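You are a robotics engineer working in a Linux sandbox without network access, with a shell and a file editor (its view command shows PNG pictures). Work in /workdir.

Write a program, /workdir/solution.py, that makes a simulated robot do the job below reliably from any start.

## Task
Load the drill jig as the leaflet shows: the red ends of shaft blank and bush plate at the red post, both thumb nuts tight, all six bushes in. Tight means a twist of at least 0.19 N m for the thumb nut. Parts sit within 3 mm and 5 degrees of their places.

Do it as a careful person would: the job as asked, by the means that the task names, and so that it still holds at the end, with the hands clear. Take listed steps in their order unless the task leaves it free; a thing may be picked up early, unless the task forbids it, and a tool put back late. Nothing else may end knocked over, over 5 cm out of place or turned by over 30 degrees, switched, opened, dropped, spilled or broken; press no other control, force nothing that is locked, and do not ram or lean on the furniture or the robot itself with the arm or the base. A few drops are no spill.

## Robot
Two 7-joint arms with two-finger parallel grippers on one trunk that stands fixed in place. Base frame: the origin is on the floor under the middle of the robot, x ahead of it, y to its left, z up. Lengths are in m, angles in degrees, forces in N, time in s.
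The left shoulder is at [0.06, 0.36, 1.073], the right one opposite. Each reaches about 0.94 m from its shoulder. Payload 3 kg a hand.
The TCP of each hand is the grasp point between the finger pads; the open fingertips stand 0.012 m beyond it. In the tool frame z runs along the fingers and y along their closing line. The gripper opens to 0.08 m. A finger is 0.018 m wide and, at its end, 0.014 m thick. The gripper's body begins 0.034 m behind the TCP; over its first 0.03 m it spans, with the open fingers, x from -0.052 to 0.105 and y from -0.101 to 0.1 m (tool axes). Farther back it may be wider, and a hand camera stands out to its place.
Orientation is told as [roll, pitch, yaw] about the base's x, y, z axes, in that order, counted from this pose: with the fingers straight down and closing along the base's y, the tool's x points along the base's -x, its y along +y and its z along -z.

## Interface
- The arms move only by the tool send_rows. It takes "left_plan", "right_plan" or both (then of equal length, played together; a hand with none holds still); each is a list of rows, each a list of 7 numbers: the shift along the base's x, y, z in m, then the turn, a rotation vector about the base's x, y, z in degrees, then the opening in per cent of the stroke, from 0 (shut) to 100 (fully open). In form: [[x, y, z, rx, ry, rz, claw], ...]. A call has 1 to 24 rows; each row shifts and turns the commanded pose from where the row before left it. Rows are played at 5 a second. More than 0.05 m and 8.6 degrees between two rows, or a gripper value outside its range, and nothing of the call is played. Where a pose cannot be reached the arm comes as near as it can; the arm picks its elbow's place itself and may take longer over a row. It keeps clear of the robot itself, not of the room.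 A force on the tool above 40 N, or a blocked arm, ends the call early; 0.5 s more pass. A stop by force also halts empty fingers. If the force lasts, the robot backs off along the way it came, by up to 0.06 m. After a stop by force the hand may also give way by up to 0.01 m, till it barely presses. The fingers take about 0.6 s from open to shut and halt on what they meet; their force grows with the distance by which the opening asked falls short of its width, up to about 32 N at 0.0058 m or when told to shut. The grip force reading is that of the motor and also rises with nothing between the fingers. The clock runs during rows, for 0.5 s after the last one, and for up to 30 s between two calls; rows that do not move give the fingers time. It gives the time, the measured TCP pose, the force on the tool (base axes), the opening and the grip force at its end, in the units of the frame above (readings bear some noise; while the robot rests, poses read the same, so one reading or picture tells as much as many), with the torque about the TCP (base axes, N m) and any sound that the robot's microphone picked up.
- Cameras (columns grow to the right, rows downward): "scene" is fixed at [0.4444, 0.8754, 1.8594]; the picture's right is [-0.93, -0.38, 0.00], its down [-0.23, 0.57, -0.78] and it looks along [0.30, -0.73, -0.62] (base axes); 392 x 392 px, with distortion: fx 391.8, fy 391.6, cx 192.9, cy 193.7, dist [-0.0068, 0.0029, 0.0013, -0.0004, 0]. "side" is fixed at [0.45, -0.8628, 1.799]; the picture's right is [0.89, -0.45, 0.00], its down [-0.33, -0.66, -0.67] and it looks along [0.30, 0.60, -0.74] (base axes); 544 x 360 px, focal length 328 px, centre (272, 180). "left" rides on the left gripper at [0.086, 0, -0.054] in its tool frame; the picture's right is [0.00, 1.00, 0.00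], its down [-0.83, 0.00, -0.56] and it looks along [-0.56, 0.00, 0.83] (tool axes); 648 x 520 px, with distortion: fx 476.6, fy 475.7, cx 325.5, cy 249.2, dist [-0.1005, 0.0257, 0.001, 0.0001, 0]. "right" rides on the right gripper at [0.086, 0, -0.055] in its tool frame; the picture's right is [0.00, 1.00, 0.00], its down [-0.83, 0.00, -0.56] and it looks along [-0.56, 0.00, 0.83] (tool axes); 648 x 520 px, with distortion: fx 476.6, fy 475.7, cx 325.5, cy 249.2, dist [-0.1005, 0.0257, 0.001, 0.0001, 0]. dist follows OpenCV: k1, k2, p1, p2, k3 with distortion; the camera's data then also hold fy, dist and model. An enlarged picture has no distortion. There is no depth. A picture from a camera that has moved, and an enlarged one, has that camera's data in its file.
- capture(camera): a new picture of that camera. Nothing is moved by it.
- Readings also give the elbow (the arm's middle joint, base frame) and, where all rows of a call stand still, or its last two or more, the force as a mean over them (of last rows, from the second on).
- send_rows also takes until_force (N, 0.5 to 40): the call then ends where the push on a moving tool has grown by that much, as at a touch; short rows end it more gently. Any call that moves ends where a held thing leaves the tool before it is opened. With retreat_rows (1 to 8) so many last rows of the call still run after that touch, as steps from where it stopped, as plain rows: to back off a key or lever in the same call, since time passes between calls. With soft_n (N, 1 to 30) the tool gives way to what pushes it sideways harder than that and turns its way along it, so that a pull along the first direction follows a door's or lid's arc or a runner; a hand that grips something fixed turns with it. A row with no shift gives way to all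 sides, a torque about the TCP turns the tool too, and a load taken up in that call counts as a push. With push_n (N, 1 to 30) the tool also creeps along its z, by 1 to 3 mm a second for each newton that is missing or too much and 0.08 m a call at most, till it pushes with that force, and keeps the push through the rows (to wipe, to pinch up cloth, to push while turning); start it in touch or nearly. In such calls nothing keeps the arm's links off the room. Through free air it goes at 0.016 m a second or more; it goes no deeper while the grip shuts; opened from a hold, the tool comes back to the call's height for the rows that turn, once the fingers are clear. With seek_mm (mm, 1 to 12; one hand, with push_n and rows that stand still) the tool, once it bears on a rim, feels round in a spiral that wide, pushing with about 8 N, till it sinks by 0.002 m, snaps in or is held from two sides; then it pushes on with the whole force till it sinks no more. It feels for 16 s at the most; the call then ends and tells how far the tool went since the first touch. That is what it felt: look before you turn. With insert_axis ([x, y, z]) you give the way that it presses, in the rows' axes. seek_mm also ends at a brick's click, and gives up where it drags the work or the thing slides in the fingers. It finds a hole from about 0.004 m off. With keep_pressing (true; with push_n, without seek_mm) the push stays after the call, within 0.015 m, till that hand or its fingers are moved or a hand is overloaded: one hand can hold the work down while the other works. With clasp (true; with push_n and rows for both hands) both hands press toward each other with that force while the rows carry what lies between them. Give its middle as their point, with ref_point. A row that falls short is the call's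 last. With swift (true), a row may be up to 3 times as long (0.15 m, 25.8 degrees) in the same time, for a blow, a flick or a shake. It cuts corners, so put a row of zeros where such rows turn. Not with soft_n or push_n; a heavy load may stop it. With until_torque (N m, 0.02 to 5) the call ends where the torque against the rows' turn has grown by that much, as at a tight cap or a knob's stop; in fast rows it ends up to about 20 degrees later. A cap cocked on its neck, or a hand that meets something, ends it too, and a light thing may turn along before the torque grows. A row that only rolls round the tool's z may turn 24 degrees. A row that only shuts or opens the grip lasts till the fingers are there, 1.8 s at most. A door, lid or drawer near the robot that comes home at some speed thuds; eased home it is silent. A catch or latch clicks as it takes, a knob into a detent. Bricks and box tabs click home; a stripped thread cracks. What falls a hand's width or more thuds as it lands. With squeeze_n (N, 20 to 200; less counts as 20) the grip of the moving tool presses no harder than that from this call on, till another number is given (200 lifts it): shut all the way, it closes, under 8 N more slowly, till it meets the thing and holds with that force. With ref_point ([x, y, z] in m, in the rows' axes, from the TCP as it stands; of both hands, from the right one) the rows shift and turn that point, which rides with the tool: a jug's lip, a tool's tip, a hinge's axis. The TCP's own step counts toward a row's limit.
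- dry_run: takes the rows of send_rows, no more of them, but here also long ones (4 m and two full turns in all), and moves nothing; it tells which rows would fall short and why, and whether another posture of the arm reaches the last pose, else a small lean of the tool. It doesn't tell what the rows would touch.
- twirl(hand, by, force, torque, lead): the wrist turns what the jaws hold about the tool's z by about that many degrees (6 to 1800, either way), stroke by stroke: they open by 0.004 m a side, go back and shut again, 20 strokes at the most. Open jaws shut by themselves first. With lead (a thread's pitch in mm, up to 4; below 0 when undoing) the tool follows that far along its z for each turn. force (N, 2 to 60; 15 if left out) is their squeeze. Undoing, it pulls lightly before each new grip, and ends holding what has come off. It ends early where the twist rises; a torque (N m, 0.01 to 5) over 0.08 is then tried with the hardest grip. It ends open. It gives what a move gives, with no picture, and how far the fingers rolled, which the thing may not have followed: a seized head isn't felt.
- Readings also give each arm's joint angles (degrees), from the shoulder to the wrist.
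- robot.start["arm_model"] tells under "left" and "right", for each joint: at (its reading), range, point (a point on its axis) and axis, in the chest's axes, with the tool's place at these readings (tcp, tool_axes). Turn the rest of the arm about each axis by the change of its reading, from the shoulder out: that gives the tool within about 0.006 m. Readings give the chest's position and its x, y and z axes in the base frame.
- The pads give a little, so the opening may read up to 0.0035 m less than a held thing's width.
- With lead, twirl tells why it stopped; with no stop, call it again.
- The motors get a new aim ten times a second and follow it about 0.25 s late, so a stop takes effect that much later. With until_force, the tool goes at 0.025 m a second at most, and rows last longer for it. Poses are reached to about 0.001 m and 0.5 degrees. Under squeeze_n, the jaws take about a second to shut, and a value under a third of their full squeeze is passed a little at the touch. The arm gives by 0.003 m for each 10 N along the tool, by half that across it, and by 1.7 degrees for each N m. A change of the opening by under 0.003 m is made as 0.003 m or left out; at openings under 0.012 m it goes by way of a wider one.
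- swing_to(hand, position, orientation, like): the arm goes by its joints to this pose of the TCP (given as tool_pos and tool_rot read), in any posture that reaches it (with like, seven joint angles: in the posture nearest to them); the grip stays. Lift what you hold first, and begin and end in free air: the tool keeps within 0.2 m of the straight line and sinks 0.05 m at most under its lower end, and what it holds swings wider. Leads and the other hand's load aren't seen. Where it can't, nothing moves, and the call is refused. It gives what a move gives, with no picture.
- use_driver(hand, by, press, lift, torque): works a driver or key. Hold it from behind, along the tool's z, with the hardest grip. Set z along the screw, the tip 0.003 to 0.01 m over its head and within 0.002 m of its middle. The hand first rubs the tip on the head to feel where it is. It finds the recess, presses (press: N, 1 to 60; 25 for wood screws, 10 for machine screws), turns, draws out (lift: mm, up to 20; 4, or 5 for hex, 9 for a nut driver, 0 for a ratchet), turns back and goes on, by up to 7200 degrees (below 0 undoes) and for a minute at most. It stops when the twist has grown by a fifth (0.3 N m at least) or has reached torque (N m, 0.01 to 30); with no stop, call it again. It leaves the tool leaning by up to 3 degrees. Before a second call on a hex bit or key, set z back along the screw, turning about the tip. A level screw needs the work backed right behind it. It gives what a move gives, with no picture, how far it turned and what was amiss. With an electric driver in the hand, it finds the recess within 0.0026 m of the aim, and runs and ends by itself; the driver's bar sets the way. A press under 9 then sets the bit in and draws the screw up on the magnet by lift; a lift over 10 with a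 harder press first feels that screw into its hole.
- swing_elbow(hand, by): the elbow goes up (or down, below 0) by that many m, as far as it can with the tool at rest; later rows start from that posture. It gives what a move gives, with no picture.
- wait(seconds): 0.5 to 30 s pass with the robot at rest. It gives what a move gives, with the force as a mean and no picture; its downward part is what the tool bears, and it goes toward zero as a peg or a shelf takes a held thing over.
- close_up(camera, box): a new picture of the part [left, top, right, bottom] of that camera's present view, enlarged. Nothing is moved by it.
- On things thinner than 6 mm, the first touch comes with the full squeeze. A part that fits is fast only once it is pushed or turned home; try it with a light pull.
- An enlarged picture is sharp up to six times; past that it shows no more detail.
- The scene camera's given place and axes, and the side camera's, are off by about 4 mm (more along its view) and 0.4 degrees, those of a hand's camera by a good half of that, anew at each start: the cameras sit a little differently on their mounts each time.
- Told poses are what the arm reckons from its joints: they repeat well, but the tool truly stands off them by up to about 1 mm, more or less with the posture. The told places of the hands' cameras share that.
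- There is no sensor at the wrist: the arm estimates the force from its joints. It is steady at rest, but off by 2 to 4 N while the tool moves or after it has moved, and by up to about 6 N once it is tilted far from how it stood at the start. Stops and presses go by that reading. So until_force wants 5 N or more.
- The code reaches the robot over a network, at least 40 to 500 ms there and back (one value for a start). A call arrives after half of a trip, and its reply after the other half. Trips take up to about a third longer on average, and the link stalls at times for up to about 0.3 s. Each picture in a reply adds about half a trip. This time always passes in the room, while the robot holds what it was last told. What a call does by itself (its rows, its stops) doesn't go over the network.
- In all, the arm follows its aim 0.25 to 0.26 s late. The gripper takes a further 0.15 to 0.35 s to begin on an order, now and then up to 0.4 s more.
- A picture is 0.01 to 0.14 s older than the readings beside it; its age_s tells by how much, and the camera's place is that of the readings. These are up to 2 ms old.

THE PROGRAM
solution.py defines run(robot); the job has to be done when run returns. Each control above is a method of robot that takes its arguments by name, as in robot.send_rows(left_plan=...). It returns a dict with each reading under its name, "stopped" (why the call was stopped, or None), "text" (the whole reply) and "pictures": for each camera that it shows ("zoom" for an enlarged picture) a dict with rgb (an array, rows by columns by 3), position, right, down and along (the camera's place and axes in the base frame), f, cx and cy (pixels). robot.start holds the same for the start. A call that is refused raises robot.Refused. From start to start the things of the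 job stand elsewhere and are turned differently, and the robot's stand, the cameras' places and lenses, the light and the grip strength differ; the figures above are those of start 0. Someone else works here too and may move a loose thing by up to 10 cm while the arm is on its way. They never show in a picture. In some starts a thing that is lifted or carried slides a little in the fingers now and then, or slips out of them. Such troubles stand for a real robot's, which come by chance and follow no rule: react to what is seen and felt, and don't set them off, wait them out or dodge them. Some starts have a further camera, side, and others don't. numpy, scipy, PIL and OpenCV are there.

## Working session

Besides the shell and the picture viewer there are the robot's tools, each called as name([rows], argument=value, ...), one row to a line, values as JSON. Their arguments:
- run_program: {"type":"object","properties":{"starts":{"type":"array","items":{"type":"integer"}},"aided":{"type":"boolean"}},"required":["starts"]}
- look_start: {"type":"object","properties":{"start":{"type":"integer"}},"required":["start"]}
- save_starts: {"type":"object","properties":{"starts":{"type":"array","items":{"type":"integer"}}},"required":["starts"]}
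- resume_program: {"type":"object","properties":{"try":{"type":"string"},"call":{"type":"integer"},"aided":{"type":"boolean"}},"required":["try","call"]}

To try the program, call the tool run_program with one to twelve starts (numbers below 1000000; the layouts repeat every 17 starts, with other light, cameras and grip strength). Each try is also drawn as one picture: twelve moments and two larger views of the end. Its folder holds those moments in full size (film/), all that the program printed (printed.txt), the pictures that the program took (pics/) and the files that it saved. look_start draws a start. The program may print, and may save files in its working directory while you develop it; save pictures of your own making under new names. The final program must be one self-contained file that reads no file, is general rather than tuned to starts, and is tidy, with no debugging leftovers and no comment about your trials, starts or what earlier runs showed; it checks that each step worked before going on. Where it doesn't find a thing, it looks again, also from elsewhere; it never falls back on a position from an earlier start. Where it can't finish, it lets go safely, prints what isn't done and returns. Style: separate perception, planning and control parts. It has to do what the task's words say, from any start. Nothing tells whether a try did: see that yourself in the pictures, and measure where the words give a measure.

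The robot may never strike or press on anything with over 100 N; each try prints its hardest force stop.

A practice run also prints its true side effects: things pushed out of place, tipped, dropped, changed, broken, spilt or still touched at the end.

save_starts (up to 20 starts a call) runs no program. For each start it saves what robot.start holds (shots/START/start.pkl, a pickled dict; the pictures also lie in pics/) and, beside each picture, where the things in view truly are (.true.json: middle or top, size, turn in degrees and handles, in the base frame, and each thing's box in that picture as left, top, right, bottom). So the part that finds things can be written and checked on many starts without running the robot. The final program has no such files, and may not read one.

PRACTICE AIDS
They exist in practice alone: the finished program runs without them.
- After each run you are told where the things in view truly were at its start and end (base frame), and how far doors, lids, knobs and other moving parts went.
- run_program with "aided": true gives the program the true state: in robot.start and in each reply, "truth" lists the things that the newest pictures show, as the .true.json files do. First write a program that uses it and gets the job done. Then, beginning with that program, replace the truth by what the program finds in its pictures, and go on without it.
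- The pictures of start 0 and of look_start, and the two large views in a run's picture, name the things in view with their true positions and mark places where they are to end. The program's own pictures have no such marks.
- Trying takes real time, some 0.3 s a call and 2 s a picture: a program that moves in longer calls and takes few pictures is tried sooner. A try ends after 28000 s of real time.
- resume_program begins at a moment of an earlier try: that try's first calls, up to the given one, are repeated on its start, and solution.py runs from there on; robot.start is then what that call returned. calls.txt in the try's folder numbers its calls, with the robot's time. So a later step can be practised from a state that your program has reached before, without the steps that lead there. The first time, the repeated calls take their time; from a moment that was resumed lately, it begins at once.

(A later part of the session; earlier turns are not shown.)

```bash
cd /workdir; cat src/60_arm.py src/70_hand.py
```

```text
# ======================================================================================
# Control: the arm
# ======================================================================================

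BENCH_HEIGHT = 0.8
FREE_HEIGHT = BENCH_HEIGHT + 0.28
ROW_TIME, MOST_ROWS = 0.2, 24
STILL = [0.0] * 6


class Arm:
    """One arm: its last readings, the pose it was last told, and straight moves from there."""

    def __init__(self, robot, side):
        self.robot, self.side, self.model = robot, side, robot.start["arm_model"][side]
        self.take_over(robot.start)
        self.opening = min(self.gap, STROKE)
        self.reach = Reach(np.add(robot.start["chest position"], self.model["point"][0]))

    def read(self, reply):
        rot = Rotation.from_euler("xyz", reply[self.side + "_tool_rot"], degrees=True).as_matrix()
        self.pose = Pose(reply[self.side + "_tool_pos"], rot @ FINGERS_DOWN)
        self.gap, self.grip_force = reply[self.side + "_finger_gap"], reply[self.side + "_finger_force"]
        self.joints = np.array(reply[self.side + "_joint angles"])
        self.stopped = reply["stopped"]

    def take_over(self, reply):
        """After a call that moved the arm by itself, go on from where it now stands."""
        self.read(reply)
        self.aim = self.pose

    def is_at(self, goal, within=1.5 * MM, degrees=0.8):
        return norm(self.pose.pos - goal.pos) < within and angle_apart(self.pose, goal) < degrees

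    def rows_to(self, goals, speed, turn_speed):
        """Rows through the goal poses, easing in and out of each leg."""
        rows, at = [], self.aim
        for goal in goals:
            start, swing = at, norm(self.reach.angles(goal) - self.reach.angles(at))
            places = [pose.pos for pose in self.reach.between(start, goal, np.linspace(0, 1, 21))]
            length = 20 * np.linalg.norm(np.diff(places, axis=0), axis=1).max()
            count = max(1, math.ceil(max(length / speed, swing / turn_speed) / ROW_TIME))
            pace = np.ones(count) if count < 2 else np.array([0.3, 0.7] + [1] * (count - 2) + [0.7, 0.3])
            for to in self.reach.between(start, goal, np.cumsum(pace) / pace.sum()):
                rows.append([*(to.pos - at.pos), *turn_vector(to.rot @ at.rot.T)])
                at = to
        return rows

    def play(self, rows, **options):
        """Play rows; False if the robot ended them early."""
        claw = float(np.clip(100 * self.opening / STROKE, 0, 100))
        for part in np.array_split(np.array(rows, float), math.ceil(len(rows) / MOST_ROWS)):
            options[self.side + "_plan"] = [[*row, claw] for row in part.tolist()]
            self.read(self.robot.send_rows(**options))
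            if self.stopped:
                self.aim = self.pose
                return False
        return True

    def move(self, *goals, speed=0.2, turn_speed=38.0, **options):
        """Go through the goal poses; False if stopped on the way."""
        done = self.play(self.rows_to(goals, speed, turn_speed) + [STILL], **options)
        self.aim = goals[-1] if done and self.is_at(goals[-1]) else self.pose
        return done

    def settle_at(self, goal, within=0.4 * MM, degrees=0.25, tries=4):
        """Go to a goal close by, and work off what the joints' friction leaves."""
        if not self.is_at(goal) and not self.move(goal, speed=0.05):
            return False
        for _ in range(tries):
            if self.is_at(goal, within, degrees):
                break
            shift, spin = goal.pos - self.pose.pos, turn_vector(goal.rot @ self.pose.rot.T)
            gain = 1.0 if norm(shift) > 1.5 * MM else 0.7
            if not self.play([[*(gain * shift), *(gain * spin)], STILL]):
                return False
        self.aim = goal
        return True

    def set_gap(self, gap):
        self.opening = gap
        self.play([STILL] * 3)

    def feel_down(self, goal, force, speed=0.02):
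        """Go to a goal below; False if something was met before."""
        return self.move(goal, speed=speed, until_force=force)

    def seek_hole(self, push):
        self.play([STILL] * 3, push_n=push, seek_mm=4, insert_axis=[0, 0, -1])
        self.aim = self.pose

    def twist(self, degrees):
        """Turn slowly about the vertical, with the hardest grip."""
        self.opening = 0.0
        self.play([STILL] * 3, squeeze_n=200)
        self.play([[0, 0, 0, 0, 0, degrees / MOST_ROWS]] * MOST_ROWS)
        self.aim = self.pose

    def twirl(self, degrees, torque, lead):
        """Screw on what the fingers stand round. Gives how far they rolled till it took that torque, or None."""
        reply = self.robot.twirl(hand=self.side, by=degrees, force=40, torque=torque, lead=lead / MM)
        self.take_over(reply)
        self.opening = self.gap
        self.unwind()
        return abs(reply["fingers rolled"]) if "torque asked" in reply["text"] else None

    def unwind(self):
        """Turn the last joint back from the ends of its range."""
        low, high = self.model["range"][-1]
        back = np.clip(self.joints[-1], low + 40, high - 40) - self.joints[-1]
        if back:
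            self.play([[0, 0, 0, *(back / 6 * self.pose.axis(2))]] * 6 + [STILL])
            self.aim = self.pose

    def rise_clear(self):
        return self.move(self.aim.shifted(max(FREE_HEIGHT - self.aim.pos[2], 0) * Z))

    def start_afresh(self):
        """Go up, and back to the posture that the arm began in."""
        position, orientation, joints = (list(self.robot.start[f"{self.side}_{name}"])
                                         for name in ("tool_pos", "tool_rot", "joint angles"))
        with suppress(self.robot.Refused):
            if self.rise_clear():
                self.take_over(self.robot.swing_to(hand=self.side, position=position, orientation=orientation,
                                                   like=joints))

    def raise_elbow(self):
        """Bring the elbow back over the wrist if it has drifted aside."""
        if abs(self.joints[2]) > 30:
            with suppress(self.robot.Refused):
                self.read(self.robot.swing_elbow(hand=self.side, by=0.2))
        if abs(self.joints[2]) > 70:
            self.start_afresh()
# ======================================================================================
# Control: the working hand
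# ======================================================================================

HOVER = 45 * MM
TOUCH_FORCE = 8.0
# The torque asked of a nut: well over "tight", but no more than the pads pass on for each newton of grip.
NUT_TORQUES, TORQUE_PER_GRIP = (0.21, 0.3), 0.01


class Setback(Exception):
    """An attempt has failed; the job may try again."""


@dataclass(eq=False)
class Load:
    """What the hand holds: the thing, its pose in the tool's axes, and the opening that it gave."""
    thing: Thing
    transfer: Transfer
    hold: Pose
    gap: float


class Hand:
    """The right hand: it goes about among the things on the bench, looks at them, takes and sets them."""

    def __init__(self, robot):
        self.robot, self.arm = robot, Arm(robot, "right")
        self.camera = Camera(robot.capture(camera="right")["pictures"]["right"], self.arm.pose)
        self.bench, self.load = None, None

    def planner(self, thing=None):
        return Planner(self.bench, self.arm.reach, thing)

    # ---- going about and looking

    def look(self, points=None):
        """A view from where the hand stands, enlarged round the points if there are any."""
        if points is None:
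            picture = self.robot.capture(camera="right")["pictures"]["right"]
        else:
            box = self.camera.box_round(self.arm.pose, points)
            picture = self.robot.close_up(camera="right", box=box)["pictures"]["zoom"]
        return View(picture, self.camera, self.arm.pose.pos, self.arm.gap)

    def look_round(self, kind, pose, room=12 * MM):
        """A view of a thing that should be about here."""
        size = kind.size + room
        return self.look(pose(kind.middle) + size * np.vstack([np.eye(3), -np.eye(3)]) if size < 0.1 else None)

    def skin(self):
        """Points on the hand and its load, in the tool's axes."""
        skins = [HAND_BODY, finger_skin(self.arm.gap), finger_skin(self.arm.opening)]
        if self.load:
            skins.append(self.load.hold(self.load.thing.kind.skin[::5]))
        return np.vstack(skins)

    def height_to_travel(self, goal):
        if self.bench is None:
            return 0.0
        path = self.arm.reach.between(self.arm.aim, goal, np.linspace(0, 1, 50))
        return self.planner(self.load and self.load.thing).safe_height(path, self.skin())

    def travel(self, goal):
        """Go to a pose in free air, up and over whatever stands between."""
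        arm = self.arm
        for tries in range(4):
            height = self.height_to_travel(goal)
            legs = [pose.shifted((height - pose.pos[2]) * Z) for pose in (arm.aim, goal) if pose.pos[2] < height]
            if arm.aim.pos[2] < height <= goal.pos[2] or goal.pos[2] >= height:
                legs = legs[:1]
            arrived = arm.move(*legs, goal, speed=0.12 if self.load else 0.2)
            self.check_load()
            if not arrived:
                raise Setback("the hand met something on its way")
            if arm.is_at(goal):
                return
            if tries == 0 and not arm.is_at(goal, 10 * MM, 5):
                arm.start_afresh()
        raise Setback("the arm can't reach there")

    def go_to_see(self, point, yaw, tilt, distance):
        """Bring the camera to bear on a point; False if that can't be done."""
        poses = self.arm.reach.poses_to_see(self.camera, point, yaw, tilt, distance)
        planner, skin = self.bench and self.planner(), self.skin()
        pose = next((pose for pose in poses if planner is None or planner.is_in_free_air(pose, skin)), None)
        try:
            if pose:
                self.travel(pose)
        except Setback:
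            return False
        return bool(pose)

    def rise(self, height=HOVER):
        self.arm.move(self.arm.aim.shifted(height * Z), speed=0.06)
        self.check_load()

    def views_of(self, kind, pose):
        """Close views of a thing, from above and aslant."""
        if kind in SMALL_KINDS:
            spots = [(kind.middle, 34), (kind.middle, 0)]
        else:
            spots = [(kind.middle + 0.08 * X, 25), (kind.middle - 0.08 * X, 5)]
        return [self.look_round(kind, pose, 16 * MM)
                for point, tilt in spots if self.go_to_see(pose(point), 0, tilt, 0.2)]

    # ---- taking

    def find_again(self, thing, transfer):
        """Hover over a thing and measure it from there. Gives its pose and the views of it."""
        kind, hidden = thing.kind, self.bench.hidden_by_others(thing)
        hover = transfer.pick.shifted(HOVER * transfer.way_up)
        self.travel(hover)
        for look in (lambda: [self.look_round(kind, transfer.source)], lambda: self.views_of(kind, transfer.source)):
            views = look()
            seen = fit_thing(kind, views, transfer.source, slack=(3, 3, 0.4, 0, 0, 4), hidden=hidden)
            if seen.support > LEAST_SUPPORT:
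                break
        else:
            raise Setback(f"the {kind.name} is no longer there")
        thing.pose = seen.pose
        shift = seen.middle - transfer.source(kind.middle)
        if norm(shift[:2]) > 3 * MM or angle_apart(seen.pose, transfer.source) > 6:
            raise Setback(f"the {kind.name} has shifted")
        if not self.arm.is_at(hover):
            self.travel(hover)
        return views

    def take(self, thing, transfer):
        """Grip a thing as planned, and lift it."""
        arm, kind, grip = self.arm, thing.kind, transfer.grip
        arm.opening = grip.gap(transfer.room)
        views = self.find_again(thing, transfer)
        pick = thing.pose @ grip.tool
        near = pick.shifted(24 * MM * transfer.way_up)
        if arm.feel_down(near, TOUCH_FORCE) and arm.settle_at(near):
            arm.feel_down(pick, TOUCH_FORCE)
        if arm.pose.pos[2] > pick.pos[2] + 1.5 * MM:
            raise Setback(f"the hand met something over the {kind.name}")
        views.append(self.look_round(kind, thing.pose))
        seen = fit_thing(kind, views, thing.pose, FINE_MM, (1.5, 1.5, 1, 0, 0, 2), self.bench.hidden_by_others(thing))
        arm.set_gap(0.0)
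        if not grip.least_gap < arm.gap < grip.width + 2.5 * MM:
            arm.set_gap(grip.gap(transfer.room))
            raise Setback(f"the fingers didn't close on the {kind.name}")
        self.load = Load(thing, transfer, between_pads(arm.pose.inverse() @ seen.pose, grip, kind), arm.gap)
        self.rise(30 * MM)

    def check_load(self):
        load = self.load
        if load and self.arm.gap < load.transfer.grip.least_gap:
            load.thing.pose, self.load = self.arm.pose @ load.hold, None
            raise Setback(f"the {load.thing.kind.name} slipped out of the fingers")

    def check_hold(self, view):
        """Correct the load's pose in the hand by what the view shows."""
        load = self.load
        hold = fit_held(load.thing.kind, view, load.hold)
        if hold is None:
            raise Setback(f"the {load.thing.kind.name} has slid too far in the fingers")
        load.hold = hold

    # ---- setting down

    def let_go(self):
        load, self.load = self.load, None
        load.thing.pose = self.arm.pose @ load.hold
        self.arm.set_gap(load.transfer.grip.gap(ROOM_TO_LET_GO))

    def set_down(self, target):
        """Stand the load on the bench and leave it."""
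        thing, goal = self.load.thing, target @ self.load.hold.inverse()
        self.travel(goal.shifted(20 * MM * Z))
        self.arm.feel_down(goal.shifted(-0.5 * MM * Z), 6.0, 0.012)
        self.check_load()
        self.let_go()
        thing.pose = target
        self.rise()

    def insert(self, step):
        """Bring the load into its seat, and keep hold of it. Gives the seat's pose as seen from there."""
        arm, load = self.arm, self.load
        target, short = load.transfer.target, load.transfer.short
        near_enough = min(3 * MM, (step.entry - short) / 2)
        for _ in range(3):
            over = (target @ load.hold.inverse()).shifted((step.entry + 15 * MM) * Z)
            if arm.is_at(over, 20 * MM, 10):
                arm.move(over, speed=0.05)
            else:
                self.travel(over)
            self.check_load()
            view = self.look()
            self.check_hold(view)
            seen_target = self.bench.correction(view) @ target
            goal = (seen_target @ load.hold.inverse()).shifted(short * Z)
            if self.planner(load.thing).touches(goal, load.gap):
                raise Setback(f"the {step.kind.name} can't go in as it is held")
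            arm.settle_at(goal.shifted((step.entry - short + 3 * MM) * Z))
            self.check_load()
            arm.feel_down(goal.shifted(-1.5 * MM * Z), min(step.push, 12), 0.01)
            if arm.pose.pos[2] > goal.pos[2] + 1.5 * MM:
                self.check_load()
                arm.seek_hole(step.push)
            self.check_load()
            if arm.pose.pos[2] < goal.pos[2] + near_enough:
                return seen_target
            self.rise(max(over.pos[2] - arm.pose.pos[2], 0))
        raise Setback(f"the {step.kind.name} doesn't go in")

    def screw_down(self, seat):
        """Run the held nut down its stud and tighten it; leaves the fingers open round it.

        Where the wrist feels the nut stop, the hardest grip twists on till the fingers slip.
        The nut counts as tight once it then takes the full torque without turning.
        """
        arm, load, self.load = self.arm, self.load, None
        load.thing.pose, open_gap, twisted = seat, load.transfer.grip.gap(5 * MM), False
        torque = float(np.clip(TORQUE_PER_GRIP * arm.grip_force, *NUT_TORQUES))
        for _ in range(12):
            rolled = arm.twirl(1500, torque, THREAD_PITCH)
            tight = twisted and rolled is not None and rolled < 45
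            if tight or arm.gap < NUT_RADIUS * 2:
                break
            twisted = rolled is not None
            if twisted:
                self.stand_round(seat, arm.reach.middle_yaw(arm.pose), 3.5 * MM)
                arm.twist(-100)
                arm.set_gap(open_gap)
            self.stand_round(seat, arm.reach.angles(arm.pose)[0], 6 * MM)
        arm.set_gap(open_gap)
        return tight

    def stand_round(self, seat, yaw, clearance):
        """Centre the open fingers on a stud, with their tips that far over the nut's seat."""
        self.arm.settle_at(Pose(seat.pos + (clearance + FINGER_REACH) * Z, hand_rot(yaw)), 0.5 * MM, 0.4)
```

```bash
cd /workdir; cat src/00_head.py src/10_shapes.py
```

```text
"""Load the drill jig: vee blocks, shaft blank, bush plate, thumb nuts, drill bushes.

The right arm does the work and sees with its hand camera; the left arm stands aside.
The file has four parts: the shapes of the things, perception, planning and control,
followed by the job itself. Lengths are in metres and angles in degrees.
"""

import copy
import math
from contextlib import suppress
from dataclasses import dataclass
from functools import cached_property
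from itertools import product

import cv2
import numpy as np
from scipy import ndimage
from scipy.spatial.transform import Rotation

MM = 0.001
X, Y, Z = np.eye(3)


# ======================================================================================
# Geometry
# ======================================================================================

def unit(v):
    v = np.asarray(v, float)
    return v / np.maximum(np.linalg.norm(v, axis=-1, keepdims=True), 1e-12)


def norm(v):
    return float(np.linalg.norm(v))


def turn(axis, degrees):
    return cv2.Rodrigues(np.asarray(axis, float) * math.radians(degrees))[0]


def turn_vector(rot):
    return Rotation.from_matrix(rot).as_rotvec(degrees=True)


def heading(v):
    return np.degrees(np.arctan2(v[..., 1], v[..., 0]))


def angle_between(a, b):
    return math.degrees(math.acos(np.clip(unit(a) @ unit(b), -1, 1)))


def wrap(degrees, period=360.0):
    return (degrees + period / 2) % period - period / 2


def shortest_turn(a, b):
    """The smallest rotation that takes direction a to direction b."""
    axis = np.cross(a, b)
    return turn(unit(axis) if norm(axis) > 1e-9 else X, angle_between(a, b))


class Pose:
    """A place and an orientation, or a stack of them; the columns of rot are the thing's own axes."""

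    def __init__(self, pos, rot=None):
        self.pos = np.array(pos, float)
        self.rot = np.eye(3) if rot is None else np.array(rot, float)

    def __call__(self, points):
        return np.asarray(points, float) @ self.rot.T + self.pos

    def each(self, points):
        """The points as each pose of a stack carries them."""
        return points @ self.rot.transpose(0, 2, 1) + self.pos[:, None]

    def __getitem__(self, index):
        return Pose(self.pos[index], self.rot[index])

    def __matmul__(self, other):
        return Pose(self(other.pos), self.rot @ other.rot)

    def inverse(self):
        return Pose(-self.rot.T @ self.pos, self.rot.T)

    def local(self, points):
        return (np.asarray(points, float) - self.pos) @ self.rot

    def shifted(self, shift):
        return Pose(self.pos + shift, self.rot)

    def axis(self, index):
        return self.rot[..., index]


def angle_apart(a, b):
    return norm(turn_vector(a.rot @ b.rot.T))


FINGERS_DOWN = np.diag([-1.0, 1.0, -1.0])


def hand_rot(yaw, tilt=0.0, roll=0.0):
    """The tool's axes. Tilt turns about the closing line and, above zero, raises the camera."""
    return turn(Z, yaw) @ turn(Y, tilt) @ turn(X, roll) @ FINGERS_DOWN


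def hand_angles(rot):
    return Rotation.from_matrix(rot @ FINGERS_DOWN).as_euler("ZYX", degrees=True)


# ======================================================================================
# Shapes of the things
#
# Each thing has its origin in the middle of its underside (the shaft: on its axis), z up,
# and, if it has a red end, x toward that end.
# ======================================================================================

POST_X = 134 * MM
POCKET_X = (53.7 * MM, -61.7 * MM)
POCKET_FLOOR, DECK_TOP, SHOULDER_TOP, STUD_TOP = 10 * MM, 16 * MM, 43 * MM, 68 * MM
SHAFT_LEVEL, PLATE_TOP = 38.1 * MM, 55 * MM
THREAD_LENGTH, THREAD_PITCH = 8 * MM, 1.25 * MM
PLATE_HALF, PLATE_HEIGHT = (149 * MM, 16 * MM), 12 * MM
BUSH_HOLE_X = tuple(x * MM for x in (-75, -48, -21, 6, 33, 72))
VEE_HALF, VEE_HEIGHT, GROOVE = (15 * MM, 18 * MM), 30 * MM, 9 * MM
SHAFT_HALF, SHAFT_RADIUS = 125 * MM, 5 * MM
NUT_RADIUS, NUT_HEIGHT, HUB_RADIUS, HUB_HEIGHT = 13 * MM, 14 * MM, 8 * MM, 4 * MM
HEAD_RADIUS, SHANK_RADIUS, SHANK_LENGTH, BUSH_HEIGHT = 8 * MM, 4.4 * MM, 10 * MM, 20 * MM
RACK_HALF, RACK_HEIGHT = (52 * MM, 34 * MM), 15 * MM
RACK_HOLES = [(x * MM, y * MM) for x in (-36, 0, 36) for y in (-18, 18)]


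def line(a, b, step=2.5 * MM):
    """Points along a straight edge, clear of its corners, with their directions."""
    a, b = np.asarray(a, float), np.asarray(b, float)
    count = max(2, int(norm(b - a) / step))
    share = 0.06 + 0.88 * (np.arange(count) + 0.5) / count
    return a + share[:, None] * (b - a), np.tile(unit(b - a), (count, 1))


def frame(x0, x1, y0, y1, z, step=2.5 * MM):
    corners = [(x0, y0, z), (x1, y0, z), (x1, y1, z), (x0, y1, z)]
    return [line(corners[i - 1], corners[i], step) for i in range(4)]


def circle(centre, radius, count=16, toward=None):
    """Points round a circle about z; with toward, only the part that faces that place."""
    angle = np.arange(count) * 2 * np.pi / count
    out = np.stack([np.cos(angle), np.sin(angle), 0 * angle], axis=1)
    if toward is not None:
        out = out[out @ (toward - centre) > radius]
    return np.asarray(centre) + radius * out, np.cross(Z, out)


def flanks(x, radius, z0, z1, eye, step=2 * MM):
    """The two outline edges of an upright cylinder at (x, 0), as seen from eye."""
    to_eye = (eye - x * X) * [1, 1, 0]
    near = radius / max(norm(to_eye), 1e-9)
    if near > 0.7:
        return []
    ahead, aside = unit(to_eye), np.cross(Z, unit(to_eye)) * math.sqrt(1 - near ** 2)
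    feet = [x * X + radius * (near * ahead + side * aside) for side in (1, -1)]
    return [line(foot + z0 * Z, foot + z1 * Z, step) for foot in feet]


def prism(profile, half_length, eye, step=2 * MM):
    """The edges that eye sees of a body drawn out along x from an anticlockwise (y, z) profile."""
    corners = np.array([(0, y, z) for y, z in profile])
    sides = np.roll(corners, -1, axis=0) - corners
    facing = np.einsum("ij,ij->i", np.cross(sides, X), eye - corners) > 0
    edges = []
    for i, corner in enumerate(corners):
        outer = np.cross(sides[i - 1], sides[i])[0] > 0
        if (facing[i - 1] or facing[i]) if outer else (facing[i - 1] and facing[i]):
            edges.append(line(corner - half_length * X, corner + half_length * X, step))
        for end in (1, -1):
            if facing[i] or end * eye[0] > half_length:
                start = corner + end * half_length * X
                edges.append(line(start, start + sides[i], step))
    return edges


def post_edges(eye):
    edges = []
    for x in (POST_X, -POST_X):
        edges += flanks(x, 8 * MM, DECK_TOP + 2 * MM, SHOULDER_TOP - 2 * MM, eye)
        edges += flanks(x, 4 * MM, SHOULDER_TOP + 2 * MM, STUD_TOP - 2 * MM, eye)
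        edges.append(circle((x, 0, STUD_TOP - 0.4 * MM), 3 * MM, 12))
    return edges


def jig_edges(eye):
    edges = post_edges(eye) + frame(112 * MM, 145 * MM, -27 * MM, -11 * MM, DECK_TOP, 4 * MM)
    for x in POCKET_X:
        edges += frame(x - 15.5 * MM, x + 15.5 * MM, -18.5 * MM, 18.5 * MM, DECK_TOP - 1 * MM, 4 * MM)
    for x in (151 * MM, -151 * MM):
        edges += [circle((x, y, 12 * MM), 4.2 * MM, 8) for y in (26 * MM, -26 * MM)]
    return edges


def plate_edges(eye):
    (x, y), z = PLATE_HALF, PLATE_HEIGHT
    edges = frame(-x, x, -y, y, z, 8 * MM)
    edges += [line((band, -y, z), (band, y, z), 4 * MM) for band in (92 * MM, 116 * MM)]
    edges += [circle((hole, 0, z), 4.55 * MM, 14) for hole in BUSH_HOLE_X]
    return edges + [circle((hole, 0, z), 4.15 * MM, 14) for hole in (POST_X, -POST_X)]


def vee_edges(eye):
    (x, y), z = VEE_HALF, VEE_HEIGHT
    profile = [(-y, 0), (y, 0), (y, z), (GROOVE, z), (0, z - GROOVE), (-GROOVE, z), (-y, z)]
    return prism(profile, x, eye)


def shaft_edges(eye):
    along_x = turn(Y, 90)
    eye = along_x.T @ eye
    edges = flanks(0, SHAFT_RADIUS, -112 * MM, 94 * MM, eye, 4 * MM)
    edges += flanks(0, 4 * MM, 96 * MM, SHAFT_HALF, eye)
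    edges += [circle(95 * MM * Z, 4.5 * MM, 24, eye)]
    edges += [circle(end * SHAFT_HALF * Z, 3.6 * MM, 24, eye) for end in (1, -1)]
    return [(points @ along_x.T, ways @ along_x.T) for points, ways in edges]


def rack_edges(eye):
    (x, y), z = RACK_HALF, RACK_HEIGHT
    return frame(-x, x, -y, y, z, 5 * MM) + [circle((*hole, z), 5.1 * MM, 10) for hole in RACK_HOLES]


def face_edges(z, radii, side, eye):
    """Circles on a round thing's end face, which looks up (side 1) or down (side -1)."""
    if side * (eye[2] - z) < 0.1 * norm(eye):
        return [circle(z * Z, radii[0], 32, eye)]
    return [circle(z * Z, radius, max(12, round(4 * radius / MM))) for radius in radii]


def nut_edges(eye):
    edges = flanks(0, NUT_RADIUS, HUB_HEIGHT + 1 * MM, NUT_HEIGHT - 1 * MM, eye, 1.3 * MM)
    rise = (eye[2] - HUB_HEIGHT) / max(norm(eye[:2]), 1e-6)
    if rise > -0.8:
        edges += face_edges(NUT_HEIGHT, (12 * MM, 4.7 * MM), 1, eye)
    if rise < 0.3:
        edges += flanks(0, HUB_RADIUS, 0.5 * MM, HUB_HEIGHT - 1 * MM, eye, 0.8 * MM)
        edges += face_edges(0, (7.6 * MM, 4.7 * MM), -1, eye) + face_edges(HUB_HEIGHT, (12 * MM,), -1, eye)
    return edges


def bush_edges(eye):
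    edges = flanks(0, HEAD_RADIUS, SHANK_LENGTH + 1 * MM, BUSH_HEIGHT - 1 * MM, eye, 1 * MM)
    rise = (eye[2] - SHANK_LENGTH) / max(norm(eye[:2]), 1e-6)
    if rise > 1.2:
        edges += [circle(BUSH_HEIGHT * Z, 7.35 * MM, 28), circle(18.4 * MM * Z, 1.45 * MM, 20)]
    else:
        edges += face_edges(BUSH_HEIGHT, (7.3 * MM, 3 * MM), 1, eye)
    bare = SHANK_LENGTH - 1 * MM - max(rise, 0) * 6.7 * MM
    if bare > 3 * MM:
        edges += flanks(0, SHANK_RADIUS, 1 * MM, bare, eye, 1 * MM)
    if rise < 1.2:
        edges += face_edges(0, (3.55 * MM, 1.45 * MM), -1, eye) + face_edges(SHANK_LENGTH, (7.4 * MM,), -1, eye)
    return edges


def spread(low, high, step):
    return np.linspace(low, high, math.ceil((high - low) / step) + 1)


def block(low, high, step=1.4 * MM):
    """Points on the faces of a box."""
    points = np.stack(np.meshgrid(*map(spread, low, high, [step] * 3)), axis=-1).reshape(-1, 3)
    return points[np.any((points == low) | (points == high), axis=1)]


def disc(radius, inner=0.0, step=1.4 * MM):
    rings = [circle(0 * Z, r, max(1, math.ceil(2 * np.pi * r / step)))[0] for r in spread(inner, radius, step)]
    return np.vstack(rings)


def drum(radius, z0, z1, step=1.4 * MM):
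    """Points on the faces of an upright cylinder."""
    face, rim = disc(radius, 0, step), disc(radius, radius, step)
    return np.vstack([face + z0 * Z, face + z1 * Z] + [rim + z * Z for z in spread(z0, z1, step)])


def slab(half, height):
    return block((-half[0], -half[1], 0), (*half, height))


def jig_skin():
    post = np.vstack([drum(8 * MM, DECK_TOP, SHOULDER_TOP), drum(4 * MM, SHOULDER_TOP, STUD_TOP)])
    base, deck = slab((155 * MM, 33 * MM), 12.5 * MM), slab((147 * MM, 30 * MM), DECK_TOP)
    return np.vstack([base, deck, post + POST_X * X, post - POST_X * X])


def vee_skin():
    points = slab(VEE_HALF, VEE_HEIGHT)
    points[:, 2] = np.minimum(points[:, 2], VEE_HEIGHT - GROOVE + np.abs(points[:, 1]))
    return points


def blocks(*boxes_mm, step=1.4 * MM):
    return np.vstack([block(*np.array(box) * MM, step) for box in boxes_mm])


@dataclass(eq=False)
class Kind:
    """What is known of a kind of thing.

    rests lists the ways it can lie on the bench, the usual one first: each as its axes and the
    height of its middle. spins are the turns about its own z that leave it as it was. Let go with
    its axes at one of the slants, it tips over to the next way to lie.
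    """
    name: str
    edges: object
    skin: np.ndarray
    middle: np.ndarray
    rests: list
    spins: tuple = (0,)
    slants: tuple = ()

    @cached_property
    def size(self):
        """How far it reaches from its middle along any of its axes."""
        return np.abs(self.skin - self.middle).max()

    @cached_property
    def ways_to_let_go(self):
        return self.rests + [(rot, ((self.middle - self.skin) @ rot[2]).max()) for rot in self.slants]


UPRIGHT, HEAD_DOWN, ANY_SPIN = np.eye(3), turn(Y, 180), tuple(range(0, 360, 10))
JIG = Kind("jig", jig_edges, jig_skin(), DECK_TOP / 2 * Z, [(UPRIGHT, DECK_TOP / 2)])
RACK = Kind("rack", rack_edges, slab(RACK_HALF, RACK_HEIGHT), RACK_HEIGHT / 2 * Z,
            [(UPRIGHT, RACK_HEIGHT / 2)], (0, 180))
PLATE = Kind("bush plate", plate_edges, slab(PLATE_HALF, PLATE_HEIGHT), PLATE_HEIGHT / 2 * Z,
             [(UPRIGHT, PLATE_HEIGHT / 2)])
SHAFT = Kind("shaft blank", shaft_edges, drum(SHAFT_RADIUS, -SHAFT_HALF, SHAFT_HALF) @ turn(Y, 90).T, 0 * Z,
             [(UPRIGHT, 19 * MM), (UPRIGHT, SHAFT_RADIUS)])
VEE = Kind("vee block", vee_edges, vee_skin(), VEE_HEIGHT / 2 * Z,
           [(UPRIGHT, VEE_HEIGHT / 2), (turn(X, 90), VEE_HALF[1]), (turn(Y, 90), VEE_HALF[0]),
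            (HEAD_DOWN, VEE_HEIGHT / 2)], (0, 180), (turn(X, 15), turn(Y, 15), turn(X, 105)))
NUT = Kind("thumb nut", nut_edges,
           np.vstack([drum(HUB_RADIUS, 0, HUB_HEIGHT), drum(NUT_RADIUS, HUB_HEIGHT, NUT_HEIGHT)]),
           NUT_HEIGHT / 2 * Z,
           [(UPRIGHT, NUT_HEIGHT / 2), (turn(Y, 90), NUT_RADIUS), (HEAD_DOWN, NUT_HEIGHT / 2)], ANY_SPIN,
           (turn(Y, 21), turn(Y, 104)))
BUSH = Kind("drill bush", bush_edges,
            np.vstack([drum(SHANK_RADIUS, 0, SHANK_LENGTH), drum(HEAD_RADIUS, SHANK_LENGTH, BUSH_HEIGHT)]),
            BUSH_HEIGHT / 2 * Z,
            [(UPRIGHT, BUSH_HEIGHT / 2), (turn(Y, 90), HEAD_RADIUS), (turn(Y, 69), 7.4 * MM),
             (HEAD_DOWN, BUSH_HEIGHT / 2)], ANY_SPIN, (turn(Y, 111),))
CRADLE = Kind("cradle", None, blocks(((-76, -14, 0), (76, 14, 7)), ((63, -14, 7), (76, 14, 22)),
                                     ((-76, -14, 7), (-63, 14, 22))), 0 * Z, [])
STAND = Kind("roller stand", None, blocks(((-19, -111, 23), (170, 111, 23)), ((17, -90, 64), (75, 90, 64)),
                                          ((45, -115, 100), (170, -85, 100)), ((88, -115, 100), (170, 70, 100))),
             0 * Z, [])
SMALL_KINDS = (VEE, NUT, BUSH)
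```

```bash
cd /workdir; cat src/20_view.py src/30_survey.py
```

```text
# ======================================================================================
# Perception: the hand camera and the fitting of edges
# ======================================================================================

class Camera:
    """The hand camera's lens and its place on the tool, which calibration corrects."""

    def __init__(self, picture, tool):
        self.lens = picture
        self.size = np.array(picture["rgb"].shape[1::-1])
        self.told = tool.inverse() @ Pose(picture["position"], self.axes(picture))
        self.mount = Pose(self.told.pos, self.told.rot)

    @staticmethod
    def axes(picture):
        told = np.stack([picture["right"], picture["down"], picture["along"]], axis=1)
        return Rotation.from_matrix(told).as_matrix()

    def tool_to_see(self, point, rot, distance):
        """The tool pose with these axes from which point is in the middle of the picture."""
        return Pose(point - rot @ (self.mount.pos + distance * self.mount.axis(2)), rot)

    def box_round(self, tool, points, most_zoom=4.0):
        """The part of the camera's view to enlarge so that it shows these points."""
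        pixels = to_pixels(self.lens, (tool @ self.mount).local(points))
        low, high = pixels.min(axis=0), pixels.max(axis=0)
        half = self.size / 2 * np.clip(((high - low) / self.size).max(), 1 / most_zoom, 1)
        middle = np.clip((low + high) / 2, half, self.size - half)
        return [int(v) for v in (*(middle - half), *(middle + half))]


def to_pixels(lens, points):
    depth = np.maximum(points[..., 2], 1e-4)
    x, y = np.clip(points[..., 0] / depth, -1.5, 1.5), np.clip(points[..., 1] / depth, -1.5, 1.5)
    if lens.get("dist") is not None:
        k1, k2, p1, p2, k3 = lens["dist"]
        r2 = x * x + y * y
        gain = 1 + r2 * (k1 + r2 * (k2 + r2 * k3))
        x, y = (x * gain + 2 * p1 * x * y + p2 * (r2 + 2 * x * x),
                y * gain + 2 * p2 * x * y + p1 * (r2 + 2 * y * y))
    return np.stack([lens["f"] * x + lens["cx"], lens.get("fy", lens["f"]) * y + lens["cy"]], axis=-1)


def sample(image, pixels):
    """The image's values at an array of pixel places with two leading dimensions."""
    pixels = pixels.astype(np.float32)
    return cv2.remap(image, pixels[..., 0], pixels[..., 1], cv2.INTER_LINEAR)


def finger_boxes(gap):
    """Low and high corners, in the tool's axes, of boxes that hold the two fingers."""
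    parts = [((-9.3, -0.5, -8), (9.3, 15, 12)), ((-10, 7, -17), (10, 22, -8)),
             ((-11, 10, -36), (11, 27, -17))]
    boxes = []
    for part in parts:
        corners = np.array(part) * MM + gap / 2 * Y
        boxes += [corners, np.sort(corners * [1, -1, 1], axis=0)]
    return boxes


BENCH, RED, BLUE, BRASS, PLAIN, DARK, BRIGHT = range(7)


def colour_classes(image):
    """For each pixel, from 0 to 1: is it the bench's green, red, blue, brass, none of these, and so on."""
    red, green, blue = np.moveaxis(image + 4, 2, 0)

    def lead(value, rival, least, full):
        return np.clip(((value - rival) / value - least) / (full - least), 0, 1)

    greenness = 1 - np.maximum(red, blue) / green
    on_bench = greenness > 0.12
    usual, level = (np.median(greenness[on_bench]), np.median(green[on_bench])) if on_bench.any() else (0.2, 150)
    bench = lead(green, np.maximum(red, blue), 0.35 * usual, 0.6 * usual)
    reds = lead(red, np.maximum(green, blue), 0.25, 0.4)
    blues = lead(blue, np.maximum(red, green), 0.12, 0.22)
    brass = lead(np.minimum(red, green), blue, 0.15, 0.3) * (1 - bench) * (1 - reds)
    plain = 1 - np.maximum.reduce([bench, reds, blues, brass])
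    bright = np.clip((np.minimum(red, green) / level - 0.8) / 0.35, 0, 1)
    return np.stack([bench, reds, blues, brass, plain, plain * (1 - bright), plain * bright], axis=2)


class View:
    """One picture of the hand camera, with the tool's pose and opening when it was taken."""

    def __init__(self, picture, camera, tool_pos, gap):
        self.lens, self.camera, self.gap = picture, camera, gap
        self.tool = Pose(tool_pos, camera.axes(picture) @ camera.told.rot.T)
        self.image = cv2.GaussianBlur(picture["rgb"].astype(np.float32), (0, 0), 0.8)
        self.size = np.array(self.image.shape[1::-1])

    @property
    def pose(self):
        return self.tool @ self.camera.mount

    @cached_property
    def colours(self):
        """The colour classes and, as a last layer, where the picture shows more than a finger."""
        clear = np.ones(self.image.shape[:2], np.float32)
        for box in finger_boxes(self.gap):
            corners = to_pixels(self.lens, self.camera.mount.local(block(*box, 20 * MM)))
            cv2.fillConvexPoly(clear, cv2.convexHull(corners.astype(np.int32)), 0)
        clear = cv2.erode(clear, np.ones((9, 9)))[..., None]
        return np.concatenate([colour_classes(self.image) * clear, clear], axis=2).astype(np.float32)

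    def project(self, points):
        return to_pixels(self.lens, self.pose.local(points))

    def shows(self, points, border=3):
        """Which points are inside the picture and not behind a finger."""
        pixels = self.project(points)
        shown = np.all((pixels > border) & (pixels < self.size - 1 - border), axis=-1)
        eye = self.camera.mount.pos
        rays = self.tool.local(points) - eye
        rays[np.abs(rays) < 1e-9] = 1e-9
        for low, high in finger_boxes(self.gap):
            a, b = (low - eye) / rays, (high - eye) / rays
            enters, leaves = np.minimum(a, b).max(axis=-1), np.maximum(a, b).min(axis=-1)
            shown &= (enters > leaves) | (enters > 1)
        return shown

    def match_edges(self, points, ways, reach):
        """Look across each model edge, reach metres each way, for an edge in the picture.

        Gives how far off that edge is (m; nan if there is none), and how fast a shift of the
        point along each of the base's axes moves the model edge across itself.
        """
        pixels = self.project(points)
        along = unit(self.project(points + 0.1 * MM * ways) - pixels)
        across = along[:, ::-1] * [1, -1]
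        scale = self.lens["f"] / self.pose.local(points)[:, 2]
        slopes = np.stack([((self.project(points + 0.1 * MM * e) - pixels) * across).sum(axis=1)
                           for e in (X, Y, Z)], axis=1) / (0.1 * MM * scale[:, None])
        span = max(reach * np.median(scale), 1.5)
        steps = np.arange(-round(2 * span) - 2, round(2 * span) + 3) * 0.5
        middle = pixels[:, None] + steps[None, :, None] * across[:, None]
        left, right = (sample(self.image, middle + side * along[:, None]) for side in (-1, 1))
        profile = (left + right + sample(self.image, middle)) / 3
        level = np.sqrt(profile.mean(axis=2)[:, 1:-1] + 20) / 10
        strength = np.linalg.norm(profile[:, 2:] - profile[:, :-2], axis=2) / level
        crosswise = np.linalg.norm(right - left, axis=2)[:, 2:-2] / 2 / level[:, 1:-1]
        before, at, after = strength[:, :-2], strength[:, 1:-1], strength[:, 2:]
        is_edge = (at >= before) & (at > after) & (at > 3) & (at > 1.5 * crosswise)
        score = np.where(is_edge, np.sqrt(at) * np.exp(-(steps[2:-2] / span) ** 2), 0)
        best = np.arange(len(points)), score.argmax(axis=1)
        curve = np.minimum(before[best] - 2 * at[best] + after[best], -1e-6)
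        offset = steps[2:-2][best[1]] + 0.25 * (before[best] - after[best]) / curve
        return np.where(score[best] > 0, offset / scale, np.nan), slopes


# How far from the model's edges a fit looks for the picture's, round by round.
FINE_MM = (2, 1.2, 0.8, 0.5)
COARSE_MM = (4, 3, *FINE_MM)


def in_si(step):
    """Three shifts in mm and three turns in degrees, as metres and radians."""
    return np.array(step) * ([MM] * 3 + [math.pi / 180] * 3)


class Body:
    """A shape with a pose to be fitted.

    slack says how far the pose may be off: three shifts (mm) and three turns (degrees),
    along the columns of axes and about pivot, a point of the shape.
    """

    def __init__(self, edges, pose, slack, axes=np.eye(3), pivot=(0, 0, 0), hidden=None):
        self.edges, self.pose, self.axes, self.pivot, self.hidden = edges, pose, axes, pivot, hidden
        self.slack = in_si(slack)
        self.support, self.seen = 0.0, 0

    def edges_in(self, view):
        edges = self.edges(self.pose.local(view.pose.pos)) + [np.empty((2, 0, 3))]
        points, ways = map(np.vstack, zip(*edges))
        points, ways = self.pose(points), ways @ self.pose.rot.T
        shown = view.shows(points)
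        if self.hidden is not None:
            shown &= ~self.hidden(view.pose.pos, points)
        return points[shown], ways[shown]


def nudged(pose, step, axes, pivot):
    rot = Rotation.from_rotvec(axes @ step[3:]).as_matrix()
    return Pose(pivot + rot @ (pose.pos - pivot) + axes @ step[:3], rot @ pose.rot)


def fit_bodies(views, bodies, reaches_mm, calibrate=False):
    """Move the bodies (and, to calibrate, the camera's mount) till their edges meet the pictures'.

    Leaves in each body how many edge points were in view and the share of them that fit.
    """
    mount_slack = np.array([6 * MM] * 3 + [0.01] * 3) * calibrate
    slack = np.concatenate([body.slack for body in bodies] + [mount_slack])
    moved = np.zeros(len(slack))
    for reach in np.array(reaches_mm) * MM:
        rows, misses, owners = [], [], []
        for view in views:
            for index, body in enumerate(bodies):
                points, ways = body.edges_in(view)
                if len(points) == 0:
                    continue
                miss, slopes = view.match_edges(points, ways, reach)
                row = np.zeros((len(points), len(bodies) + 1, 2, 3))
                arms = points - body.pose(body.pivot)
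                row[:, index] = np.stack([slopes, np.cross(arms, slopes)], axis=1) @ body.axes
                arms = points - view.pose.pos
                row[:, -1] = -np.stack([slopes, np.cross(arms, slopes)], axis=1) @ view.tool.rot
                rows.append(row.reshape(len(points), -1) * slack)
                misses.append(miss)
                owners.append(np.full(len(points), index))
        if not rows:
            return
        rows, misses, owners = np.vstack(rows), np.concatenate(misses), np.concatenate(owners)
        found, misses = np.isfinite(misses), np.nan_to_num(misses)
        step, spread = np.zeros(len(slack)), reach / 3
        for _ in range(5):
            weight = found / (spread ** 2 + (misses - rows @ step) ** 2) / 4
            normal = rows.T @ (rows * weight[:, None]) + np.eye(len(slack))
            step = np.linalg.solve(normal, rows.T @ (weight * misses) - moved)
        moved += step
        fits = found & (np.abs(misses - rows @ step) < 0.35 * MM)
        steps = (step * slack).reshape(-1, 6)
        for index, body in enumerate(bodies):
            body.pose = nudged(body.pose, steps[index], body.axes, body.pose(body.pivot))
            body.seen = int((owners == index).sum())
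            body.support = fits[owners == index].sum() / max(body.seen, 1)
        camera = views[0].camera
        camera.mount = nudged(camera.mount, steps[-1], np.eye(3), camera.mount.pos)




# ======================================================================================
# Perception: plans of the bench, and finding things in them
# ======================================================================================

CELL = 2 * MM
TALLEST = 76 * MM
SURE_BY, LEAST_SUPPORT, LEAST_HELD_SUPPORT = 0.2, 0.5, 0.35


class Grid:
    """Square cells over a part of the bench."""

    def __init__(self, low, high, cell=CELL):
        self.low, self.cell = np.array(low[:2], float), cell
        self.shape = tuple(np.round((np.array(high[:2]) - self.low) / cell).astype(int) + 1)
        self.places = self.low + cell * np.stack(np.indices(self.shape), axis=-1)

    def at_height(self, z):
        return np.dstack([self.places, np.full(self.shape, z)]).astype(np.float32)

    def cells_of(self, points):
        """An index of the cells under these points; those outside count to the rim."""
        cells = np.clip(np.rint((points[..., :2] - self.low) / self.cell), 0, np.array(self.shape) - 1)
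        return cells[..., 0].astype(int), cells[..., 1].astype(int)


def grown(heights, margin):
    """The heights with each thing made wider by the margin."""
    reach = round(margin / CELL)
    offsets = np.indices((2 * reach + 1,) * 2) - reach
    return cv2.dilate(heights, (np.hypot(*offsets) < reach + 0.5).astype(np.uint8))


def colours_at(views, points):
    """The colour classes at these points as a mean over the views, and how many views show each."""
    total = sum(sample(view.colours, view.project(points)) for view in views)
    return total[..., :-1] / np.maximum(total[..., -1:], 0.5), total[..., -1]


def bench_level(views, grid, levels):
    """The bench's height: the views agree best on the outlines of things about a centimetre over it."""
    def blur(z):
        colours, count = colours_at(views, grid.at_height(z + 10 * MM))
        bench = colours[count > 1.9, BENCH]
        return (bench * (1 - bench)).mean() if len(bench) > 1000 else 1.0
    return min(levels, key=blur)


def carve_heights(views, grid, bench_z):
    """How high things may stand on each cell, and which cells are on the bench.

    Space through which the views see bare bench is empty; the rest is taken for solid.
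    """
    heights = np.zeros(grid.shape, np.float32)
    for height in np.arange(0, TALLEST, 3 * MM):
        colours, count = colours_at(views, grid.at_height(bench_z + height))
        empty = colours[..., BENCH] * count > np.clip(0.25 * count, 0.6, 1.5)
        if height == 0:
            bare = empty
        standing = heights > height - 2 * MM if height > VEE_HEIGHT else True
        heights[~empty & standing] = height + 1.5 * MM
    front, right = (np.argmax(share > 0.6 * share.max()) + 3 for share in (bare.mean(axis=1), bare.mean(axis=0)))
    area = np.zeros(grid.shape, bool)
    area[front:, right:] = True
    near_rim = ~ndimage.binary_erosion(area, iterations=15, border_value=1)
    return heights * (area & ~(near_rim & bare)), area


def patch(x0, x1, y0, y1):
    return block((x0 * MM, y0 * MM, 0), (x1 * MM, y1 * MM, 0))


def ring(inner, outer):
    return disc(outer * MM, inner * MM)


def surround(x, y, near, far):
    """A band round a rectangle of these half sizes (mm)."""
    points = patch(-x - far, x + far, -y - far, y + far)
    return points[np.any(np.abs(points[:, :2]) > np.array([x + near, y + near]) * MM, axis=1)]


# What each kind looks like from above: heights at which to look, the step in yaw, the least
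# score that counts, and a list of weight, colour class and region.
PATTERNS = {
    JIG: ((16,), 2, 0.6, [(0.35, PLAIN, patch(-145, 105, -25, 25)), (0.35, RED, patch(114, 143, -25, -13)),
                          (0.3, BENCH, surround(155, 33, 5, 12))]),
    PLATE: ((12,), 1.5, 0.5, [(0.4, BLUE, patch(-147, 90, -14, 14)), (0.3, RED, patch(94, 114, -14, 14)),
                              (0.3, BENCH, surround(149, 16, 3, 8))]),
    SHAFT: ((19, 5), 1.5, 0.6, [(0.3, PLAIN, patch(-123, 92, -3, 3)), (0.4, RED, patch(97, 123, -2, 2)),
                                (0.3, BENCH, surround(15, 4, 3, 8) + 110 * MM * X)]),
    RACK: ((15,), 3, 0.6, [(0.6, DARK, patch(-50, 50, -32, 32)), (0.4, BENCH, surround(52, 34, 4, 10))]),
    STAND: ((20,), 3, 0.7, [(0.3, DARK, ring(0, 9)), (0.3, BRIGHT, ring(13, 17)),
                            (0.2, BRIGHT, patch(-15, 15, -105, 105)), (0.2, BENCH, patch(-32, -24, -110, 110)),
                            (-0.3, BENCH, patch(20, 60, -105, 105))]),
    VEE: ((30,), 15, 0.6, [(0.6, DARK, patch(-13, 13, -16, 16)), (0.4, BENCH, surround(15, 18, 8, 14))]),
    NUT: ((14,), 360, 0.35, [(0.8, BRASS, ring(0, 11)), (0.3, BRIGHT, ring(6, 11)), (-0.8, BRASS, ring(17, 21)),
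                             (0.2, BENCH, ring(17, 21))]),
    BUSH: ((20, 25, 12), 360, 0.25, [(1, BRIGHT, ring(0, 7)), (-1, BRIGHT, ring(12, 15)),
                                     (-1, BRASS, ring(0, 15))]),
}


def match_pattern(kind, views, grid, bench_z, most):
    """The likeliest places of a kind of thing, best first, each as a pose on the bench and a score."""
    heights, yaw_step, least, regions = PATTERNS[kind]
    half = math.ceil(max(np.linalg.norm(points, axis=1).max() for *_, points in regions) / grid.cell)
    stencil = Grid(-half * grid.cell * np.ones(2), half * grid.cell * np.ones(2), grid.cell)
    best, best_yaw = np.zeros(grid.shape), np.zeros(grid.shape)
    for height in heights:
        colours, _ = colours_at(views, grid.at_height(bench_z + height * MM))
        for yaw in np.arange(0, 360 / min(len(kind.spins), 2), yaw_step):
            score = 0
            for weight, colour, points in regions:
                kernel = np.zeros(stencil.shape, np.float32)
                np.add.at(kernel, stencil.cells_of(points @ turn(Z, yaw).T), weight / len(points))
                score += cv2.filter2D(colours[..., colour], -1, kernel, borderType=cv2.BORDER_CONSTANT)
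            best_yaw[score > best] = yaw
            best = np.maximum(best, score)
    found = []
    while len(found) < most and best.max() > least:
        cell = np.unravel_index(best.argmax(), grid.shape)
        found.append((Pose([*grid.places[cell], bench_z], turn(Z, best_yaw[cell])), best.max()))
        best[np.linalg.norm(grid.places - grid.places[cell], axis=2) < max(0.7 * half * grid.cell, 14 * MM)] = 0
    return found


@dataclass
class Looks:
    """How a kind of part is told from other things, whichever way it lies.

    It is spotted by its mark, a blob of that colour and radius round a point in its own axes.
    A fit counts if it has the least share of the right colours and the least support.
    """
    colour: int
    mark_colour: int
    mark: np.ndarray
    radius: float
    least_share: float
    least_support: float


LOOKS = {
    VEE: Looks(DARK, DARK, VEE.middle, 11 * MM, 0.5, 0.65),
    NUT: Looks(BRASS, BRASS, NUT.middle, 6 * MM, 0.25, 0.6),
    BUSH: Looks(PLAIN, BRIGHT, BUSH.middle, 5 * MM, 0.4, 0.63),
    SHAFT: Looks(PLAIN, RED, 110 * MM * X, 4 * MM, 0.3, 0.42),
    PLATE: Looks(BLUE, RED, PLATE.middle + 104 * MM * X, 6 * MM, 0.3, 0.45),
}


def few_points(kind, count=80):
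    return np.random.default_rng(0).choice(kind.skin, count)


def colour_share(kind, poses, views):
    """For each of a stack of poses, how much of the thing the views would show in its own colours."""
    looks, points = LOOKS[kind], few_points(kind)
    colours, _ = colours_at(views, poses.each(points - np.clip(points - kind.middle, -1 * MM, 1 * MM)))
    if kind in SMALL_KINDS:
        return colours[..., looks.colour].mean(axis=1)
    marked = abs(points[:, 0] - looks.mark[0]) < 12 * MM
    return colours[:, ~marked, looks.colour].mean(axis=1) * colours[:, marked, looks.mark_colour].mean(axis=1)


def mark_spots(kind, views, grid, bench_z, floors, ceilings, most=24):
    """The places between floors and ceilings where the views agree best on a blob like the kind's mark.

    A view that shows bare bench there speaks against it more than one that shows something else, which may hide it.
    """
    looks, heights, layers = LOOKS[kind], np.arange(2, 90, 3) * MM, []
    for height in heights:
        colours, _ = colours_at(views, grid.at_height(bench_z + height))
        layers.append(2 * colours[..., looks.mark_colour] / (1 + colours[..., looks.mark_colour] + colours[..., BENCH]))
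    space, size = np.dstack(layers), looks.radius / np.array([grid.cell, grid.cell, 3 * MM])
    free = (floors[..., None] < heights) & (heights < ceilings[..., None])
    around = ndimage.gaussian_filter(space, 2 * size)
    score = ndimage.gaussian_filter(space * free, 0.6 * size, mode="constant") - around
    peaks = np.argwhere((score == ndimage.maximum_filter(score, 7)) & (score > 0.12) & free)
    peaks = sorted(peaks, key=lambda peak: -score[tuple(peak)])[:most]
    return [np.array([*grid.places[i, j], bench_z + heights[k]]) for i, j, k in peaks]


@dataclass(eq=False)
class Thing:
    """support is the share of its edges that the views of it confirm; nan if they show too little to tell."""
    kind: Kind
    pose: Pose
    support: float = math.nan
    seated: bool = False

    @property
    def middle(self):
        return self.pose(self.kind.middle)

    @property
    def mark(self):
        return self.pose(LOOKS[self.kind].mark)

    @property
    def upright(self):
        return self.pose.rot[2, 2] > 0.98


def support_of(thing):
    return thing.support


def is_sure(thing):
    return thing.support > LOOKS[thing.kind].least_support + SURE_BY


def level_axes(pose):
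    """Upright axes with the pose's heading."""
    return turn(Z, heading(pose.axis(0)))


def fit_thing(kind, views, pose, reaches_mm=COARSE_MM, slack=(5, 5, 1, 0, 0, 10), hidden=None):
    """The thing at the pose near this one that suits the views best."""
    body = Body(kind.edges, pose, slack, level_axes(pose), kind.middle, hidden)
    fit_bodies(views, [body], reaches_mm)
    return Thing(kind, body.pose, body.support if body.seen >= 12 else math.nan)


def share_in_sight(thing, views, hidden):
    """How much of what the views could show of a thing's edges isn't hidden by others."""
    bodies = [Body(thing.kind.edges, thing.pose, np.zeros(6), hidden=test) for test in (hidden, None)]
    in_sight, in_view = (sum(len(body.edges_in(view)[0]) for view in views) for body in bodies)
    return in_sight / max(in_view, 1)


def fit_held(kind, view, hold):
    """A held thing's pose in the tool's axes, if it is near this one; it may have slid or swivelled on the pads."""
    tool, fits = view.tool, []
    slack = 1, 0.3, 1.5, 0.3, 3, 0.3
    for drop, swivel in ((0, 0), (3, 0), (0, 7), (0, -7), (3, 7), (3, -7), (6, 0)):
        start = (tool @ Pose(0 * Z, turn(Y, swivel)) @ hold).shifted(-drop * MM * Z)
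        body = Body(kind.edges, start, slack, tool.rot, hold.local(6 * MM * Z))
        fit_bodies([view], [body], FINE_MM)
        fits.append((body.support - 0.1 * bool(fits), tool.inverse() @ body.pose))
        if fits[0][0] > 0.8:
            break
    support, pose = max(fits, key=lambda fit: fit[0])
    return pose if support > LEAST_HELD_SUPPORT else None


def resting_poses(kind, rest, place):
    """The poses, one for each distinct heading, of a thing that rests like this on that place."""
    rot, height = rest
    if kind.spins is ANY_SPIN and abs(rot[2, 2]) > 0.99:
        yaws = [0]
    else:
        yaws = range(0, 180 if abs(rot[2, 2]) > 0.99 else 360, 30)
    rots = [turn(Z, yaw) @ rot for yaw in yaws]
    return [Pose(place + height * Z - rot @ kind.middle, rot) for rot in rots]
```

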